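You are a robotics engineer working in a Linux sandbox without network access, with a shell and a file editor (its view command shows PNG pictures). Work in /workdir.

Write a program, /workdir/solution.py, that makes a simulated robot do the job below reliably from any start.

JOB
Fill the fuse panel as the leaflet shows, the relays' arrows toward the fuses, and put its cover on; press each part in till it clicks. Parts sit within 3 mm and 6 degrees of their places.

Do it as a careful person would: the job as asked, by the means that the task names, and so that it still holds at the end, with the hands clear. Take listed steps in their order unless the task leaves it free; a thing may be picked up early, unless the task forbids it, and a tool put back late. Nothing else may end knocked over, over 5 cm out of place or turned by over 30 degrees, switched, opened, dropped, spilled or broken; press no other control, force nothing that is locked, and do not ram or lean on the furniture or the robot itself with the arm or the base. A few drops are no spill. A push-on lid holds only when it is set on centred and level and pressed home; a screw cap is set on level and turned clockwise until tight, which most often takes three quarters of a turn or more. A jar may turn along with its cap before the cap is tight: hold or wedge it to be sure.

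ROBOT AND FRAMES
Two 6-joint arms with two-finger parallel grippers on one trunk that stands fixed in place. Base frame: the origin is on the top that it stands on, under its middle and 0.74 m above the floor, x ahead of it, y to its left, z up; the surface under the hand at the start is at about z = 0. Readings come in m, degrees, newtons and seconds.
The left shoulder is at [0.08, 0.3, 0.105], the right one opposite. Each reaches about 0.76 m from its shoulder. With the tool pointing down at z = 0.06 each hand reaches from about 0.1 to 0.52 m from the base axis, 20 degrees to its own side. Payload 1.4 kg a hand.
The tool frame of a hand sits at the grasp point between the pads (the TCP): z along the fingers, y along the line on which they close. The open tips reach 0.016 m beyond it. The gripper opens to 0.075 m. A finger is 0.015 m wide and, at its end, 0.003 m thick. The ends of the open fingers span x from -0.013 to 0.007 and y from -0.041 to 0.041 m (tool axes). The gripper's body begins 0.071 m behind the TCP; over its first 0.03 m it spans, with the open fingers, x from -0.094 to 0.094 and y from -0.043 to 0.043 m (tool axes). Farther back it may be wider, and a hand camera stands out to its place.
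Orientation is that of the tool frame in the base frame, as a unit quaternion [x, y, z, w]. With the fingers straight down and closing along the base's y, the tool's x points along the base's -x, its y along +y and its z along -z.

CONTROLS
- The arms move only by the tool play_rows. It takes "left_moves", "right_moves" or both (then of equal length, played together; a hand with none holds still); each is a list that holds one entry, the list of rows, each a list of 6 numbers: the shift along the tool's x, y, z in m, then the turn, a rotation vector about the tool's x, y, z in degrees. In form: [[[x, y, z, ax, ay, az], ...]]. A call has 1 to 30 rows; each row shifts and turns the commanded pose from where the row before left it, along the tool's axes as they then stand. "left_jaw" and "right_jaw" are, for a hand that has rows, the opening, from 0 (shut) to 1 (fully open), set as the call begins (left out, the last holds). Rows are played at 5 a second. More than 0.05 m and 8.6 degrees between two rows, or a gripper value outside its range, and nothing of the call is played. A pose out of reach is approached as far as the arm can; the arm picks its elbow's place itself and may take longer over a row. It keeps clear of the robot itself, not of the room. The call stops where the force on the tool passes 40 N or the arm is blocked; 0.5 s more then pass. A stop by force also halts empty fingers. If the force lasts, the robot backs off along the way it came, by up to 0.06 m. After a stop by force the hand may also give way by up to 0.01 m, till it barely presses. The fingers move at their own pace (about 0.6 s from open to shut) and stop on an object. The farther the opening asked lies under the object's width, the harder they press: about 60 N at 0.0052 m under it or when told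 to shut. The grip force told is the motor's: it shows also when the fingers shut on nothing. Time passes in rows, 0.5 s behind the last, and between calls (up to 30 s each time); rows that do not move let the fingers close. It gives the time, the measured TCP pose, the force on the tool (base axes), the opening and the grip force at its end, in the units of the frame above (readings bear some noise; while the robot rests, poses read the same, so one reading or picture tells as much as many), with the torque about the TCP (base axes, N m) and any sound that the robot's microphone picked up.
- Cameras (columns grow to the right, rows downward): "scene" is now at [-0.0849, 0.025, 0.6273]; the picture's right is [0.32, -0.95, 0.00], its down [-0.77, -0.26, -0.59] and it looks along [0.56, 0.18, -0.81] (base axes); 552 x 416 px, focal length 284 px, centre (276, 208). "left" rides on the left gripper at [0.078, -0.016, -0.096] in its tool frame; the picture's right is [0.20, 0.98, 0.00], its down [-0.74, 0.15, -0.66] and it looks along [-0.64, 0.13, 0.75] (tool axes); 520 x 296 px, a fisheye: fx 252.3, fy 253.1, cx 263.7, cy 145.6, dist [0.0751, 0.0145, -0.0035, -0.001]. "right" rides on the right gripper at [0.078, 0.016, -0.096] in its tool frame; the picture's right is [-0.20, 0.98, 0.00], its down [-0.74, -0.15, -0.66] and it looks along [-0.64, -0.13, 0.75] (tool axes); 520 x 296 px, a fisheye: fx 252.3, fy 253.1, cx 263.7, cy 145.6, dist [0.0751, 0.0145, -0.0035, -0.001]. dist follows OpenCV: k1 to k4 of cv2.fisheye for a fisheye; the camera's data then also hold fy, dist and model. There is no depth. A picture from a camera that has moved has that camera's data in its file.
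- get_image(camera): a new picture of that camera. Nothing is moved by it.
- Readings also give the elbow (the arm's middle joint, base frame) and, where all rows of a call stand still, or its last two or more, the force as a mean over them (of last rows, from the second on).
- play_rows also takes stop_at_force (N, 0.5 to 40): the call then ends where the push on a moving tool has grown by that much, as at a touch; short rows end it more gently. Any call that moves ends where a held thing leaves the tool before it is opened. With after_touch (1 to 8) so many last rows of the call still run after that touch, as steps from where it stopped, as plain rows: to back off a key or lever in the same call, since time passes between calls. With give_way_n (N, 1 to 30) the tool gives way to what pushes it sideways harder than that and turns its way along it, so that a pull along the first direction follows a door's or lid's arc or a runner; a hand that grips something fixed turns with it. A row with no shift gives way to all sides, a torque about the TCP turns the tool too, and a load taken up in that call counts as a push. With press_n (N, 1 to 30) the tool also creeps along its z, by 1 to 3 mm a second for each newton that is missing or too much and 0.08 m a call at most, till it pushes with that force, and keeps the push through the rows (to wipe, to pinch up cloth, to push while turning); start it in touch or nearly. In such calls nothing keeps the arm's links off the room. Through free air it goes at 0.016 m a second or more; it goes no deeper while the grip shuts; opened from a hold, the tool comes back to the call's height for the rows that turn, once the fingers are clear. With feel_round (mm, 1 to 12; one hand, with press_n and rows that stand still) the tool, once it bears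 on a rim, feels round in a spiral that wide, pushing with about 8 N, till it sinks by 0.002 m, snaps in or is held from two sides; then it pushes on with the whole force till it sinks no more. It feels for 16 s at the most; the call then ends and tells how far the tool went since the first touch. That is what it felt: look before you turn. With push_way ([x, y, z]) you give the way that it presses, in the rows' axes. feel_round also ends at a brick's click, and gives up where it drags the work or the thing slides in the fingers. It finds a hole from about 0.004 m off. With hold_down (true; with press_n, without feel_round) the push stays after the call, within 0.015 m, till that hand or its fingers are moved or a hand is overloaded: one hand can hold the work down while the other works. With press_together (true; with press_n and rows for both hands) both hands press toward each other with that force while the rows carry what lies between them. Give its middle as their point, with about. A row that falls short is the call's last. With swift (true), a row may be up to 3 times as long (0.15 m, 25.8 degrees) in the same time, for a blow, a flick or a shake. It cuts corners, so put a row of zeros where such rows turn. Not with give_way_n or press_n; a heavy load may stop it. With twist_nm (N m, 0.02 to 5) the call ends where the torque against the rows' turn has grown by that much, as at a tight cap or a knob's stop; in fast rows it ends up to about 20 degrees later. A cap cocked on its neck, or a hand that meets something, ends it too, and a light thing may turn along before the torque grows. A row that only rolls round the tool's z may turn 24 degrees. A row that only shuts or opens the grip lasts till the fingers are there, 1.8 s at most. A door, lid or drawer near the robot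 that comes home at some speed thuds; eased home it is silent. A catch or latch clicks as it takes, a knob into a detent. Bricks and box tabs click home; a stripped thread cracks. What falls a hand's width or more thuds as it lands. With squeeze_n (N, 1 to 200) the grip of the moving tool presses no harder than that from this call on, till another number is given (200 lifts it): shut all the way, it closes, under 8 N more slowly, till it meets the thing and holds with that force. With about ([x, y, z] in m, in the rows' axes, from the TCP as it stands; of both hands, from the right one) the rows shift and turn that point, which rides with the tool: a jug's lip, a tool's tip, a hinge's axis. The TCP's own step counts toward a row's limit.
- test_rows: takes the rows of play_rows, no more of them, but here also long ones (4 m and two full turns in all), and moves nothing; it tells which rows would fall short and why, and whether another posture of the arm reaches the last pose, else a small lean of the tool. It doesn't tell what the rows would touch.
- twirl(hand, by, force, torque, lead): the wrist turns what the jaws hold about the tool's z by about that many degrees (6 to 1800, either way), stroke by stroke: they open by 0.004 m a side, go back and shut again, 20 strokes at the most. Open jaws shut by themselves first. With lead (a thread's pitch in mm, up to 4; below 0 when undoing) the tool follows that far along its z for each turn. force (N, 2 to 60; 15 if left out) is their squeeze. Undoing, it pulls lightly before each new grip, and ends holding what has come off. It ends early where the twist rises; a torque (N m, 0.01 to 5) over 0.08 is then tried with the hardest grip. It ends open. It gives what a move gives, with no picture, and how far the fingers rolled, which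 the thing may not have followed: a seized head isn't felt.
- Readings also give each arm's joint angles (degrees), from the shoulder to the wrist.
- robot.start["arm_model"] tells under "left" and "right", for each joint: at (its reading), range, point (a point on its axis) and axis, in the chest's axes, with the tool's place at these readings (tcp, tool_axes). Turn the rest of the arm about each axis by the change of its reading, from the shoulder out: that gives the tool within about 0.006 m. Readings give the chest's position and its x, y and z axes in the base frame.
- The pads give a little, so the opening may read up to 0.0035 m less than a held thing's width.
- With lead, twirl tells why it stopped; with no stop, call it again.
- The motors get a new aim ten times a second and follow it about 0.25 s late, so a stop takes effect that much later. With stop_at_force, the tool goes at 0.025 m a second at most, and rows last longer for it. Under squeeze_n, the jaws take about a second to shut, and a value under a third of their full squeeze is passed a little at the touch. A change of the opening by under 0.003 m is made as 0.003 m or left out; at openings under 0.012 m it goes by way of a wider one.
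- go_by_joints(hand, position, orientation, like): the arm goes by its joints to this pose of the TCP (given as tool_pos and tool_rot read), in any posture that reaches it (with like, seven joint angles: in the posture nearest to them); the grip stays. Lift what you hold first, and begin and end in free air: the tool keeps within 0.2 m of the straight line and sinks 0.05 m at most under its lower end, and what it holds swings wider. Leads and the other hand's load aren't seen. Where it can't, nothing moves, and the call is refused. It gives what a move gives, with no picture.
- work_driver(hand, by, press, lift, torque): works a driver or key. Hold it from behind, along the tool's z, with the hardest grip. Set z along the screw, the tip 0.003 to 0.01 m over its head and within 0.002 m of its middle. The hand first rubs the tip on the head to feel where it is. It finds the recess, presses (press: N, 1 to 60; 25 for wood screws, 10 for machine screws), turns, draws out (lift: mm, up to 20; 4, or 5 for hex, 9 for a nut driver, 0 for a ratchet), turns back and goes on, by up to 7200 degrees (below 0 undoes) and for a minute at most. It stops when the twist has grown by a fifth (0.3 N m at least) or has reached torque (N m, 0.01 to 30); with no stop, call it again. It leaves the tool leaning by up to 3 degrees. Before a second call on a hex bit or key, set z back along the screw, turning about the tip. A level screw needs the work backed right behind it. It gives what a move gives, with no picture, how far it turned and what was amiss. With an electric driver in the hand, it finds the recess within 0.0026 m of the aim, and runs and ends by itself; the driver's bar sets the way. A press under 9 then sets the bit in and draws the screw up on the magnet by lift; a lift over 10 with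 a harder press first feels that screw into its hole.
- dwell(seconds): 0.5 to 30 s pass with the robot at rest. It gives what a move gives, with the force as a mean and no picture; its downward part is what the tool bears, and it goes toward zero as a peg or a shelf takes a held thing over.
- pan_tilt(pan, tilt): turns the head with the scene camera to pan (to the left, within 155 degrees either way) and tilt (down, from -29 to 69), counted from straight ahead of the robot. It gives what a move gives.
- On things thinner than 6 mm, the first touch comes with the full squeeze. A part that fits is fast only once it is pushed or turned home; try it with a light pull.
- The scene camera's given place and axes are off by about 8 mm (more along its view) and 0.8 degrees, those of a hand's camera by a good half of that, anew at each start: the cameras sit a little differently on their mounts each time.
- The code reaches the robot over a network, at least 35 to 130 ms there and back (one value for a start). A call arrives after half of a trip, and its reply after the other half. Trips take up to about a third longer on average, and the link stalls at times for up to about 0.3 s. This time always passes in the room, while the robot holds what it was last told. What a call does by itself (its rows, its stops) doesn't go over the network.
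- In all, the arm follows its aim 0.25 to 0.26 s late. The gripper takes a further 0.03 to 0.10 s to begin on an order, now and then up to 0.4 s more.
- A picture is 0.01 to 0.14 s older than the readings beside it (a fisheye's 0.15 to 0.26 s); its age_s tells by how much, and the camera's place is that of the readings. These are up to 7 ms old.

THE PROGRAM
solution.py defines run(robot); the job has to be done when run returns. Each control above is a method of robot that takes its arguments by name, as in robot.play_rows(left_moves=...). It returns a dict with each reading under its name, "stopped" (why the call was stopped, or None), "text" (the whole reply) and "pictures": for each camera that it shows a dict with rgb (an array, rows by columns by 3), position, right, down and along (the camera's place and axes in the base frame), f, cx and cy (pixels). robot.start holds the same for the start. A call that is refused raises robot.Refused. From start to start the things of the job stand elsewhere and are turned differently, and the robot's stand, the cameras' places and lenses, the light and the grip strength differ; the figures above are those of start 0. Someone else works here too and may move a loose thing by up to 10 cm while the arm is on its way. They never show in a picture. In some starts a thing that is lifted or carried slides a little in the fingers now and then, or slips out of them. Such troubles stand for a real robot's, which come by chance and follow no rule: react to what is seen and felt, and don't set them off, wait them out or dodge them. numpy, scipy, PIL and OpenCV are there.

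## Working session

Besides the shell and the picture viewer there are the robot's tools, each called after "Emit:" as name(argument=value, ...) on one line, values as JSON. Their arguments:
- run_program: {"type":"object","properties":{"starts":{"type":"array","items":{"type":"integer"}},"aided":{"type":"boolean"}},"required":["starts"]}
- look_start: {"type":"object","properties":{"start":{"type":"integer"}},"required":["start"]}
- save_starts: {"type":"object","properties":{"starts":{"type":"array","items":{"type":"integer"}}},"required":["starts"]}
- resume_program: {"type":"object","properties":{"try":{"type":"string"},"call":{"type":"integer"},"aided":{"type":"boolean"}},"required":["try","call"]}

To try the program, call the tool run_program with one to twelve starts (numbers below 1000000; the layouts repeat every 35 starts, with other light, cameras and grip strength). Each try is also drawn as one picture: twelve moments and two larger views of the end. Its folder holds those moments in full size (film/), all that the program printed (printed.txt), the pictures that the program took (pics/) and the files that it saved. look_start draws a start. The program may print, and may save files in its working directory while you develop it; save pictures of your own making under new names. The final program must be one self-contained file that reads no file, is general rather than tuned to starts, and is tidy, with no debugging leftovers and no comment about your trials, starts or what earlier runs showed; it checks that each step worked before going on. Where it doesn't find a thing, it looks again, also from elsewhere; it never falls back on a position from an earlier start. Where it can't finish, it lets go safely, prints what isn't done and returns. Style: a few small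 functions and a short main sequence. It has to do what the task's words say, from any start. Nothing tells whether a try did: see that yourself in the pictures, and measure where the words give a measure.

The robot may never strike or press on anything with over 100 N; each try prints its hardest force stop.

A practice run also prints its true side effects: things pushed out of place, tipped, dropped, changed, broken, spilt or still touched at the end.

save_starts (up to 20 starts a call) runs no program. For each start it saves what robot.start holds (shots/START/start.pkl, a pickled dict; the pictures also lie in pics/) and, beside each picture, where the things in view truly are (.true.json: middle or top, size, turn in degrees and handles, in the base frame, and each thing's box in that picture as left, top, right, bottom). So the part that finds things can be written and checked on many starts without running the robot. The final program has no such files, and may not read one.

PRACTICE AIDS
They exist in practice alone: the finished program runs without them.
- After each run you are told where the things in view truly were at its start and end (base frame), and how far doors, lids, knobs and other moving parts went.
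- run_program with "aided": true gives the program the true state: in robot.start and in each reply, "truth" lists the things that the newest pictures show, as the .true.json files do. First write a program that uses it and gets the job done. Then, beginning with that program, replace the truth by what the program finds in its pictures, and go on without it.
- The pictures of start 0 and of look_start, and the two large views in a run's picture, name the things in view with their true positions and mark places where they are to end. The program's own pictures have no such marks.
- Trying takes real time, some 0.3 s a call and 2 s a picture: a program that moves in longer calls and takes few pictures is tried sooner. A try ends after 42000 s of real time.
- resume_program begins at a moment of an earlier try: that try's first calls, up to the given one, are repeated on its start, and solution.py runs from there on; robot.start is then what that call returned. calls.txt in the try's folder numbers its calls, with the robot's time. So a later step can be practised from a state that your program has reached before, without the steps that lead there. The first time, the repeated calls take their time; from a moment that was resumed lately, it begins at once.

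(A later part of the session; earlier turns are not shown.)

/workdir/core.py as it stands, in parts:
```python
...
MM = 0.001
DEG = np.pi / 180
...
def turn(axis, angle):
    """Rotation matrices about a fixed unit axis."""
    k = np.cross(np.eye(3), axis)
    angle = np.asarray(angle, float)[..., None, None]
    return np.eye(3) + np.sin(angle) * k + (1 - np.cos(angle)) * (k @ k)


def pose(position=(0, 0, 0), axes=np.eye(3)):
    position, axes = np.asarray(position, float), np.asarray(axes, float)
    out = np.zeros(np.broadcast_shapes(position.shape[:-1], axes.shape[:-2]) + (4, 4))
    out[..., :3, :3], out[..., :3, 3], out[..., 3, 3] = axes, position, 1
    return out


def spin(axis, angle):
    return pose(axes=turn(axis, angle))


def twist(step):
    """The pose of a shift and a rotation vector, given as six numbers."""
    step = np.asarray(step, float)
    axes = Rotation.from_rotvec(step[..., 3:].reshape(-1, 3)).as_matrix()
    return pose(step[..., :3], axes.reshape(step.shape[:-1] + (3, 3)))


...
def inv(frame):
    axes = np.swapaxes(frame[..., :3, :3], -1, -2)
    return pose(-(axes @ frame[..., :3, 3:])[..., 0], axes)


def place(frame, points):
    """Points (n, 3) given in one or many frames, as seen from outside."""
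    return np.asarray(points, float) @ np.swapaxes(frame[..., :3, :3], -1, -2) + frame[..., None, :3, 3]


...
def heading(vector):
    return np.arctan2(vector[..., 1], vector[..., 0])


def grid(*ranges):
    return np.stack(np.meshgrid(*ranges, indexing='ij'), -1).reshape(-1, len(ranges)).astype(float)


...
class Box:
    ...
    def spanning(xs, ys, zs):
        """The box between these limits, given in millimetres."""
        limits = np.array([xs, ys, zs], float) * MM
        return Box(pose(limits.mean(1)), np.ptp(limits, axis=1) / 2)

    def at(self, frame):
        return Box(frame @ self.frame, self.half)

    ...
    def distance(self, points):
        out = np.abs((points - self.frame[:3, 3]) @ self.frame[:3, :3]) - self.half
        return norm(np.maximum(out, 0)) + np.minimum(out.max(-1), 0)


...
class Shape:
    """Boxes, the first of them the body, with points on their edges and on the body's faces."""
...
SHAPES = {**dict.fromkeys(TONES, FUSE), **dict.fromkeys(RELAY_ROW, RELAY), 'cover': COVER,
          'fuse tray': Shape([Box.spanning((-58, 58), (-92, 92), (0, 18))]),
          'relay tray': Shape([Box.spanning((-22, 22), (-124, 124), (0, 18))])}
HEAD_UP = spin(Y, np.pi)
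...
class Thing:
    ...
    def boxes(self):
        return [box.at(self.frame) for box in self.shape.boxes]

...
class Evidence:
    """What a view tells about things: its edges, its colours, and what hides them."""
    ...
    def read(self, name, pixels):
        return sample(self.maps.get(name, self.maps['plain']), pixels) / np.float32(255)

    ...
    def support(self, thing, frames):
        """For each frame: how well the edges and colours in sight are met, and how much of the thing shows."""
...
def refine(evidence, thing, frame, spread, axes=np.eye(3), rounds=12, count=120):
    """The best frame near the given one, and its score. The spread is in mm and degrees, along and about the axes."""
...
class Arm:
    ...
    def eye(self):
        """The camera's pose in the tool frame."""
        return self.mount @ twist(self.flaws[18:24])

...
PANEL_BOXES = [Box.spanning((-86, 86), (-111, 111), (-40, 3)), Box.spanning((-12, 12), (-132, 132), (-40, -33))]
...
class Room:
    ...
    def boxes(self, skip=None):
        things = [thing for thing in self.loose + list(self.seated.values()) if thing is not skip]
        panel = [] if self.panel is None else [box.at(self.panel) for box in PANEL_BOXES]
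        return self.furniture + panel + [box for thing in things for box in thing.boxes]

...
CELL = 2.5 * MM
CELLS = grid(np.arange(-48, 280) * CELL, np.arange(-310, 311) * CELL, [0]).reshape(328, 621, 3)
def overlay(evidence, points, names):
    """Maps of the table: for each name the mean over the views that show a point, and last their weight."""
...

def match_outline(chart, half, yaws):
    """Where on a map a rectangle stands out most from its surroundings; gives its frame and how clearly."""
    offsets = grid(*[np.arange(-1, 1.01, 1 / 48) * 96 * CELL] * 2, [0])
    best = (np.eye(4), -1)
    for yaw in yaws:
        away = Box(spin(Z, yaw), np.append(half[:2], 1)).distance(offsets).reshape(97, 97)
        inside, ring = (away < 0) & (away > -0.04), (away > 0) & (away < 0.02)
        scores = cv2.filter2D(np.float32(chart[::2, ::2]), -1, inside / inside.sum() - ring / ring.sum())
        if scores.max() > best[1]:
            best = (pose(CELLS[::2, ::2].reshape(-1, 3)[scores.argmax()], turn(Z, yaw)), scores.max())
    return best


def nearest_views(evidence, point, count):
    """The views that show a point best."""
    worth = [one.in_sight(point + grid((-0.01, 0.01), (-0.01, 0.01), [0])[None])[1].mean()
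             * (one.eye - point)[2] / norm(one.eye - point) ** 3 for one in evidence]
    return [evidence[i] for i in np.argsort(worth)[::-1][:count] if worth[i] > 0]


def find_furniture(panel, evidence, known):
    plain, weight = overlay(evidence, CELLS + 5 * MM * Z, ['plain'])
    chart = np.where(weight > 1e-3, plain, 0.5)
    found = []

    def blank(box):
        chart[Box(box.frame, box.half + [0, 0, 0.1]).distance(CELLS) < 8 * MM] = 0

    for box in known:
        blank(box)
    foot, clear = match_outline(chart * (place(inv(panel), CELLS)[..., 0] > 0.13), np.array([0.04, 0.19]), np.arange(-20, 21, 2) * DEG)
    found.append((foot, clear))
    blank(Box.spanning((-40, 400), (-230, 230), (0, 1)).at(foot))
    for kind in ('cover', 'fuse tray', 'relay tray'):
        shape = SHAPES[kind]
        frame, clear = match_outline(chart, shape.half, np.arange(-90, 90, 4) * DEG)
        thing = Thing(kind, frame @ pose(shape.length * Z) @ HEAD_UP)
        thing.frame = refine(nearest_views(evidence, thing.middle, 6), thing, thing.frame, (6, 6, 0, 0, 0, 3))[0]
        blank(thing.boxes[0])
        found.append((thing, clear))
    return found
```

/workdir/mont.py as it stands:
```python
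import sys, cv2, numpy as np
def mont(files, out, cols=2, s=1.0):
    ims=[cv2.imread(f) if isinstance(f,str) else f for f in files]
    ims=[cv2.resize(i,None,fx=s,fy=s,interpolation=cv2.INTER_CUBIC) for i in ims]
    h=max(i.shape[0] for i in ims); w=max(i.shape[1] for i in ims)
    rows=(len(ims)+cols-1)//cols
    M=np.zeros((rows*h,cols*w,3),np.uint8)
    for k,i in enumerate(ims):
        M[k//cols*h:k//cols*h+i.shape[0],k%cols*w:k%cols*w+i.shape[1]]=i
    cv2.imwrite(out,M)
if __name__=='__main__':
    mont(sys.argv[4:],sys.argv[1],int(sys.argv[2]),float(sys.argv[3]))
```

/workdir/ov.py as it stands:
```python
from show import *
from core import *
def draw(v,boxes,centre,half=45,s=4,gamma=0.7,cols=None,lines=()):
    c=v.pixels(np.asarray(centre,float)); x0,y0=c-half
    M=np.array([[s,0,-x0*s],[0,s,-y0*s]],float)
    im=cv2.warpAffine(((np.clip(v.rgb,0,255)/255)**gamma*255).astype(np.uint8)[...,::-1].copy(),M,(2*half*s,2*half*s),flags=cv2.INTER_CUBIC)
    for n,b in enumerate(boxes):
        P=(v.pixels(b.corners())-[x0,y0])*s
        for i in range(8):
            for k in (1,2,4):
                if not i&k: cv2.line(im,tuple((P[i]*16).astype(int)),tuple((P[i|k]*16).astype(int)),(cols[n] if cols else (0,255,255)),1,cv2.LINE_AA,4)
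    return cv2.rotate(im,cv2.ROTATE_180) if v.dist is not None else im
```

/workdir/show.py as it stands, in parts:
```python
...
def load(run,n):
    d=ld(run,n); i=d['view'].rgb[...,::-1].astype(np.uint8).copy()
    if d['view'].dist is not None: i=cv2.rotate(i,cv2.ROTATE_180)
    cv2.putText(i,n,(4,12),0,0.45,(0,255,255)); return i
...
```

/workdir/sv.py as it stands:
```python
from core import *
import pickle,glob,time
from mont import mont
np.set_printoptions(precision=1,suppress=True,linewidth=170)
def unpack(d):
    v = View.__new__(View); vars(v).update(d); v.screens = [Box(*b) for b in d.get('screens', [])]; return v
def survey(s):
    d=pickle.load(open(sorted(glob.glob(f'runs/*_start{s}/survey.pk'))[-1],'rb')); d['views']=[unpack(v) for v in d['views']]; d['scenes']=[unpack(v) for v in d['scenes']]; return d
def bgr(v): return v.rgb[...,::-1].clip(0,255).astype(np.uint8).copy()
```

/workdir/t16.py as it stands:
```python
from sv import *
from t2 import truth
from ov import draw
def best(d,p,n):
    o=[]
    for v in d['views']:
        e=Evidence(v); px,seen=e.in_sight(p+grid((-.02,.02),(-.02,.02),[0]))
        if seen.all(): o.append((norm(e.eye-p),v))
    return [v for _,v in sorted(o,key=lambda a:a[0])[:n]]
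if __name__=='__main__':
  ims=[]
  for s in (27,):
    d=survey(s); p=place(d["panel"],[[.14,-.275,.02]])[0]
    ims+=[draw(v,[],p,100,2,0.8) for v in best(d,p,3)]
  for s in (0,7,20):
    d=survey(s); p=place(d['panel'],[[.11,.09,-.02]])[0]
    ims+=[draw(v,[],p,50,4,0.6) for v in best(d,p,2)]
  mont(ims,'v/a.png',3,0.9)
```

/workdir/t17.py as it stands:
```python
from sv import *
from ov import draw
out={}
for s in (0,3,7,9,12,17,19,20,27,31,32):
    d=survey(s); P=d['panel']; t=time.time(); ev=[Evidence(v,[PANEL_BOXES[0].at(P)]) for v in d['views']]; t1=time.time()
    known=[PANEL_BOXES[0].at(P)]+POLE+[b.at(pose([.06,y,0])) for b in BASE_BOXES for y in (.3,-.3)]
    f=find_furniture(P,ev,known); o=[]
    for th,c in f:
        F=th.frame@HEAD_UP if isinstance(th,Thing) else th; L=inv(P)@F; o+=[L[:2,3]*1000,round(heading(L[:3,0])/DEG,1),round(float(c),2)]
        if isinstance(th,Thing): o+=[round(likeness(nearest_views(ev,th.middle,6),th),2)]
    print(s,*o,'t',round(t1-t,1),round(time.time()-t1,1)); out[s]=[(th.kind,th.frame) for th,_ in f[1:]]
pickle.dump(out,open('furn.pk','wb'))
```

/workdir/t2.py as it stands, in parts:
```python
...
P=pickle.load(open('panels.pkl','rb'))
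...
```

```bash
cd /workdir && python3 - <<'E'
p='/workdir/src/60_survey.py'; s=open(p).read()
a=s.index("def match_outline"); b=s.index("def nearest_views")
s=s[:a]+'''def match_outline(chart, half, region, yaws):
    """Where in a region of a map a rectangle stands out most from its surroundings; gives its frame and how clearly."""
    offsets, cells = grid(*[np.arange(-48, 49) * 2 * CELL] * 2, [0]), CELLS[::2, ::2]
    allowed, best = region.distance(cells) < 0.05, (np.eye(4), -1)
    for yaw in yaws:
        away = Box(spin(Z, yaw), np.append(half[:2], 1)).distance(offsets).reshape(97, 97)
        inside, ring = (away < 0) & (away > -0.04), (away > 0) & (away < 0.02)
        scores = allowed * cv2.filter2D(np.float32(chart[::2, ::2]), -1, inside / inside.sum() - ring / ring.sum())
        if scores.max() > best[1]:
            best = (pose(cells.reshape(-1, 3)[scores.argmax()], turn(Z, yaw)), scores.max())
    return best


'''+s[b:]
a=s.index("    foot, clear = match")
s=s[:a]+'''    foot, clear = match_outline(chart * (place(inv(panel), CELLS)[..., 0] > 0.15), np.array([0.04, 0.19]),
                                Box.spanning((200, 300), (-50, 300), (-40, -40)).at(panel), np.arange(-20, 21, 2) * DEG)
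    found.append((foot, clear))
    blank(Box.spanning((-40, 400), (-230, 230), (0, 1)).at(foot))
    for kind, xs, ys, most in (('fuse tray', (-10, -10), (290, 290), 12), ('relay tray', (-80, -80), (-305, -305), 12), ('cover', (0, 300), (-500, -150), 90)):
        shape = SHAPES[kind]
        frame, clear = match_outline(chart, shape.half, Box.spanning(xs, ys, (-40, -40)).at(panel), np.arange(-most, most, 4) * DEG)
        thing = Thing(kind, frame @ pose(shape.length * Z) @ HEAD_UP)
        thing.frame = refine(nearest_views(evidence, thing.middle, 6), thing, thing.frame, (6, 6, 0, 0, 0, 3))[0]
        blank(thing.boxes[0])
        found.append((thing, clear))
    return found
'''
open(p,'w').write(s)
E
python3 build.py; python3 t17.py | cut -c1-150; cat > t18.py <<'E'
from sv import *
import core
from t16 import best
from ov import draw
from scipy.optimize import minimize
F=pickle.load(open('furn.pk','rb'))
def dims(s,kind,mk,x0,sp,frame=None):
    d=survey(s); P=d['panel']; fr=dict(F[s])[kind] if frame is None else P@frame
    ev=nearest_views([Evidence(v,[PANEL_BOXES[0].at(P)]) for v in d['views']],fr[:3,3],6); fr=fr.copy(); fr[2,3]=0
    rng=np.random.default_rng(0); m=np.r_[x0,0,0,0].astype(float); C=np.diag(np.r_[sp,3,3,1.5]**2.)
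    def f(x):
        core.SHAPES['tmp']=mk(np.abs(x[:-3])); th=Thing('tmp',fr@twist([x[-3]*MM,x[-2]*MM,0,0,0,x[-1]*DEG])); a,w=np.sum([e.support(th,th.frame[None]) for e in ev],0); return a[0]/w[0],th
    for it in range(14):
        D=rng.multivariate_normal(m,C,50); sc=np.array([f(x)[0] for x in D]); E=D[np.argsort(-sc)[:8]]; C=0.4*C+0.6*(E-m).T@(E-m)/8; m=E.mean(0)
    sc,th=f(m); print(s,kind,m[:-3],round(sc,2),(inv(P)@th.frame)[:2,3]*1000,round(heading((inv(P)@th.frame)[:3,1])/DEG,1)); return [draw(e.view,th.boxes,th.middle,100,2,0.8) for e in ev[:1]]
box=lambda x:Shape([Box.spanning((-x[0]/2,x[0]/2),(-x[1]/2,x[1]/2),(-x[2],0))])
cov=lambda x:Shape([Box.spanning((-85.5,85.5),(-110.5,110.5),(-x[0],0)),Box.spanning((-x[1]/2,x[1]/2),(-x[2]/2,x[2]/2),(-56.5,-x[0]))])
ims=[]
for s in (17,27,31):
    ims+=dims(s,'cover',cov,[36,12,56],[4,2,6])+dims(s,'fuse tray',box,[116,190,18],[4,6,2])+dims(s,'relay tray',box,[44,248,18],[3,4,2])
for s in (0,20): ims+=dims(s,'conn',box,[26,40,28],[4,4,4],pose([.125,.09,0])@HEAD_UP)
mont(ims[:4]+ims[-2:],'v/a.png',3,0.9)
E
rm -f v/a.png; python3 t18.py
```

```text
0 [235.4 164. ] 3.1 0.43 [ -3.7 286.5] -0.5 0.65 0.82 [ -78.5 -303.5] -0.5 0.74 0.77 [ 245.4 -279. ] -76.6 0.4 0.48 t 1.4 2.0
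3 [231.6 135.1] 0.1 0.49 [ -9.5 293.9] -0.5 0.71 0.92 [ -76.9 -305.4] -0.2 0.83 0.93 [ 269.9 -257.2] 0.0 0.38 0.43 t 1.6 2.0
7 [230.7  43.2] 2.8 0.4 [-10.  287.9] 0.5 0.74 0.76 [ -78.2 -308.3] -0.2 0.79 1.01 [  79.6 -364.7] -93.4 0.46 0.48 t 1.4 2.0
9 [246.5 226. ] -3.8 0.41 [ -7.8 287.4] -0.1 0.69 0.88 [ -75.9 -309.7] 0.6 0.77 0.81 [ 217.4 -255.7] 61.8 0.44 0.21 t 1.3 2.0
12 [237.7 129.1] -4.4 0.49 [ -5.8 288.7] -0.6 0.72 0.85 [ -80.  -305.7] -0.5 0.76 0.74 [ 118.8 -424.7] 5.2 0.45 0.4 t 1.5 2.0
17 [252.1 170. ] -0.2 0.5 [ -8.1 296.4] 0.3 0.69 0.94 [ -78.1 -306.3] -1.0 0.74 0.95 [ 141.7 -242.4] -40.5 0.63 0.59 t 1.4 2.0
19 [252.3 113.1] -4.1 0.42 [ -7.5 292.6] 1.2 0.67 0.79 [ -79.  -305.4] 0.2 0.83 0.95 [ 228.5 -319.2] 51.2 0.49 0.52 t 1.4 1.8
20 [248.1  72.4] -4.5 0.4 [ -4.2 293.3] 0.0 0.66 0.85 [ -82.8 -306.3] 0.4 0.77 0.85 [ 122.5 -290.9] 83.1 0.64 0.57 t 1.5 2.1
27 [230.5 144.5] -8.1 0.42 [-11.3 291.8] 0.3 0.66 0.74 [ -80.9 -307.6] -0.9 0.84 0.91 [ 138.3 -276.4] -86.6 0.63 0.5 t 1.7 1.9
31 [225.4 232.1] 4.3 0.4 [ -7.4 295.5] 1.2 0.77 0.77 [ -77.4 -303.7] 0.2 0.77 0.92 [ 188.4 -359.6] 29.2 0.6 0.54 t 1.5 1.9
32 [240.5 104.7] -0.1 0.46 [ -9.7 289.7] 0.1 0.7 0.93 [ -79.3 -305.9] -0.4 0.84 1.02 [ 134.4 -361.2] -48.9 0.63 0.6 t 1.5 2.0
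17 cover [30.3  8.5 60.7] 0.78 [ 141.7 -244.4] 50.5
17 fuse tray [119.1 190.7  19.2] 1.17 [ -7.2 292.8] 89.9
17 relay tray [ 42.3 249.4  19.7] 1.03 [ -78.1 -306.2] 89.4
27 cover [26.7 10.5 59.6] 0.78 [ 138.7 -275.4] 4.2
27 fuse tray [119.8 189.4  18.9] 0.95 [ -9.2 290.9] 90.7
27 relay tray [ 44.6 253.6  12.4] 1.07 [ -84.  -308.3] 89.1
31 cover [27.3  9.1 57.9] 0.87 [ 187.4 -354.4] 120.5
31 fuse tray [122.4 192.9  10.8] 0.89 [ -8.5 292. ] 91.1
31 relay tray [ 42.1 248.8  16.7] 0.96 [ -76.6 -303.8] 90.7
0 conn [25.8 30.  28.4] 0.77 [127.3  92.1] 88.1
20 conn [24.9 41.7 24.2] 0.99 [128.5  91.5] 89.2
```

View /workdir/v/a.png

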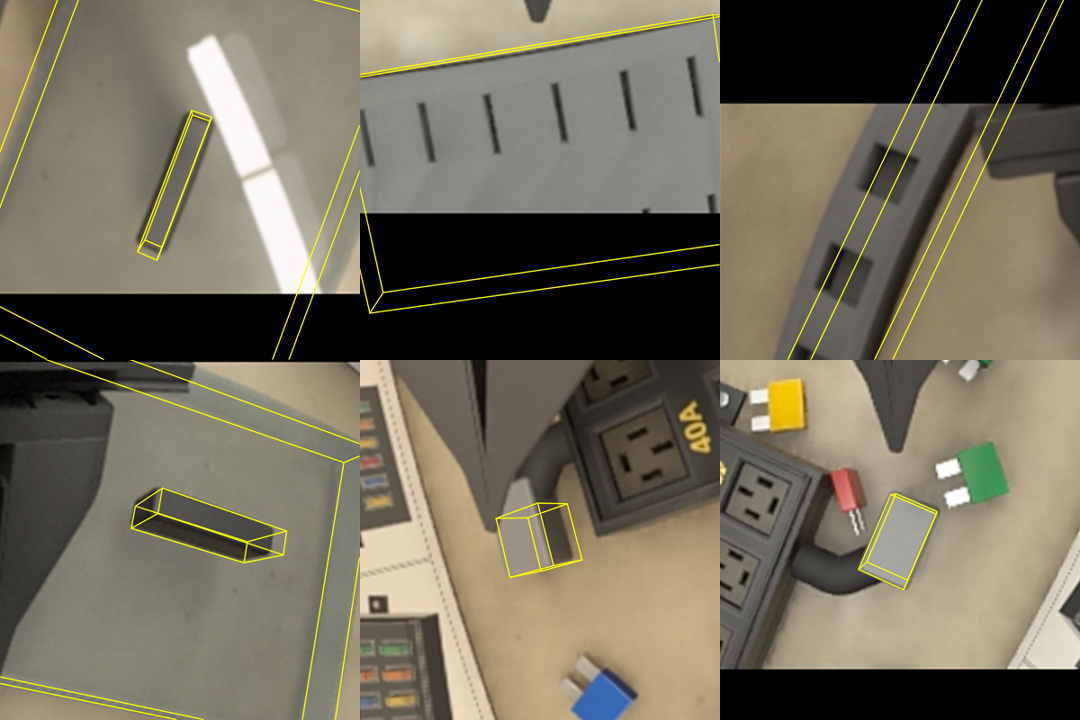

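```bash
cd /workdir && cat > t19.py <<'E'
from sv import *
ims=[]
for s in (0,3,9,12):
    d=survey(s); P=d['panel']; ev=[Evidence(v,[PANEL_BOXES[0].at(P)]) for v in d['views']]
    i,j=int(48+(P[0,3]-0.05)/CELL),int(310+(P[1,3]-0.6)/CELL); C=CELLS[i:i+190,max(j,0):max(j,0)+200]
    a,w=overlay(ev,C+.005*Z,['plain']); b,_=overlay(ev,C+.048*Z,['light'])
    ims+=[cv2.cvtColor(np.uint8(255*m.clip(0,1))[::-1,::-1].copy(),cv2.COLOR_GRAY2BGR) for m in (a,b*1.5,np.log10(w+1e-9)/4+1)]
mont(ims,'v/a.png',6,1)
E
rm -f v/a.png; python3 t19.py
```

```text
(no output)
```

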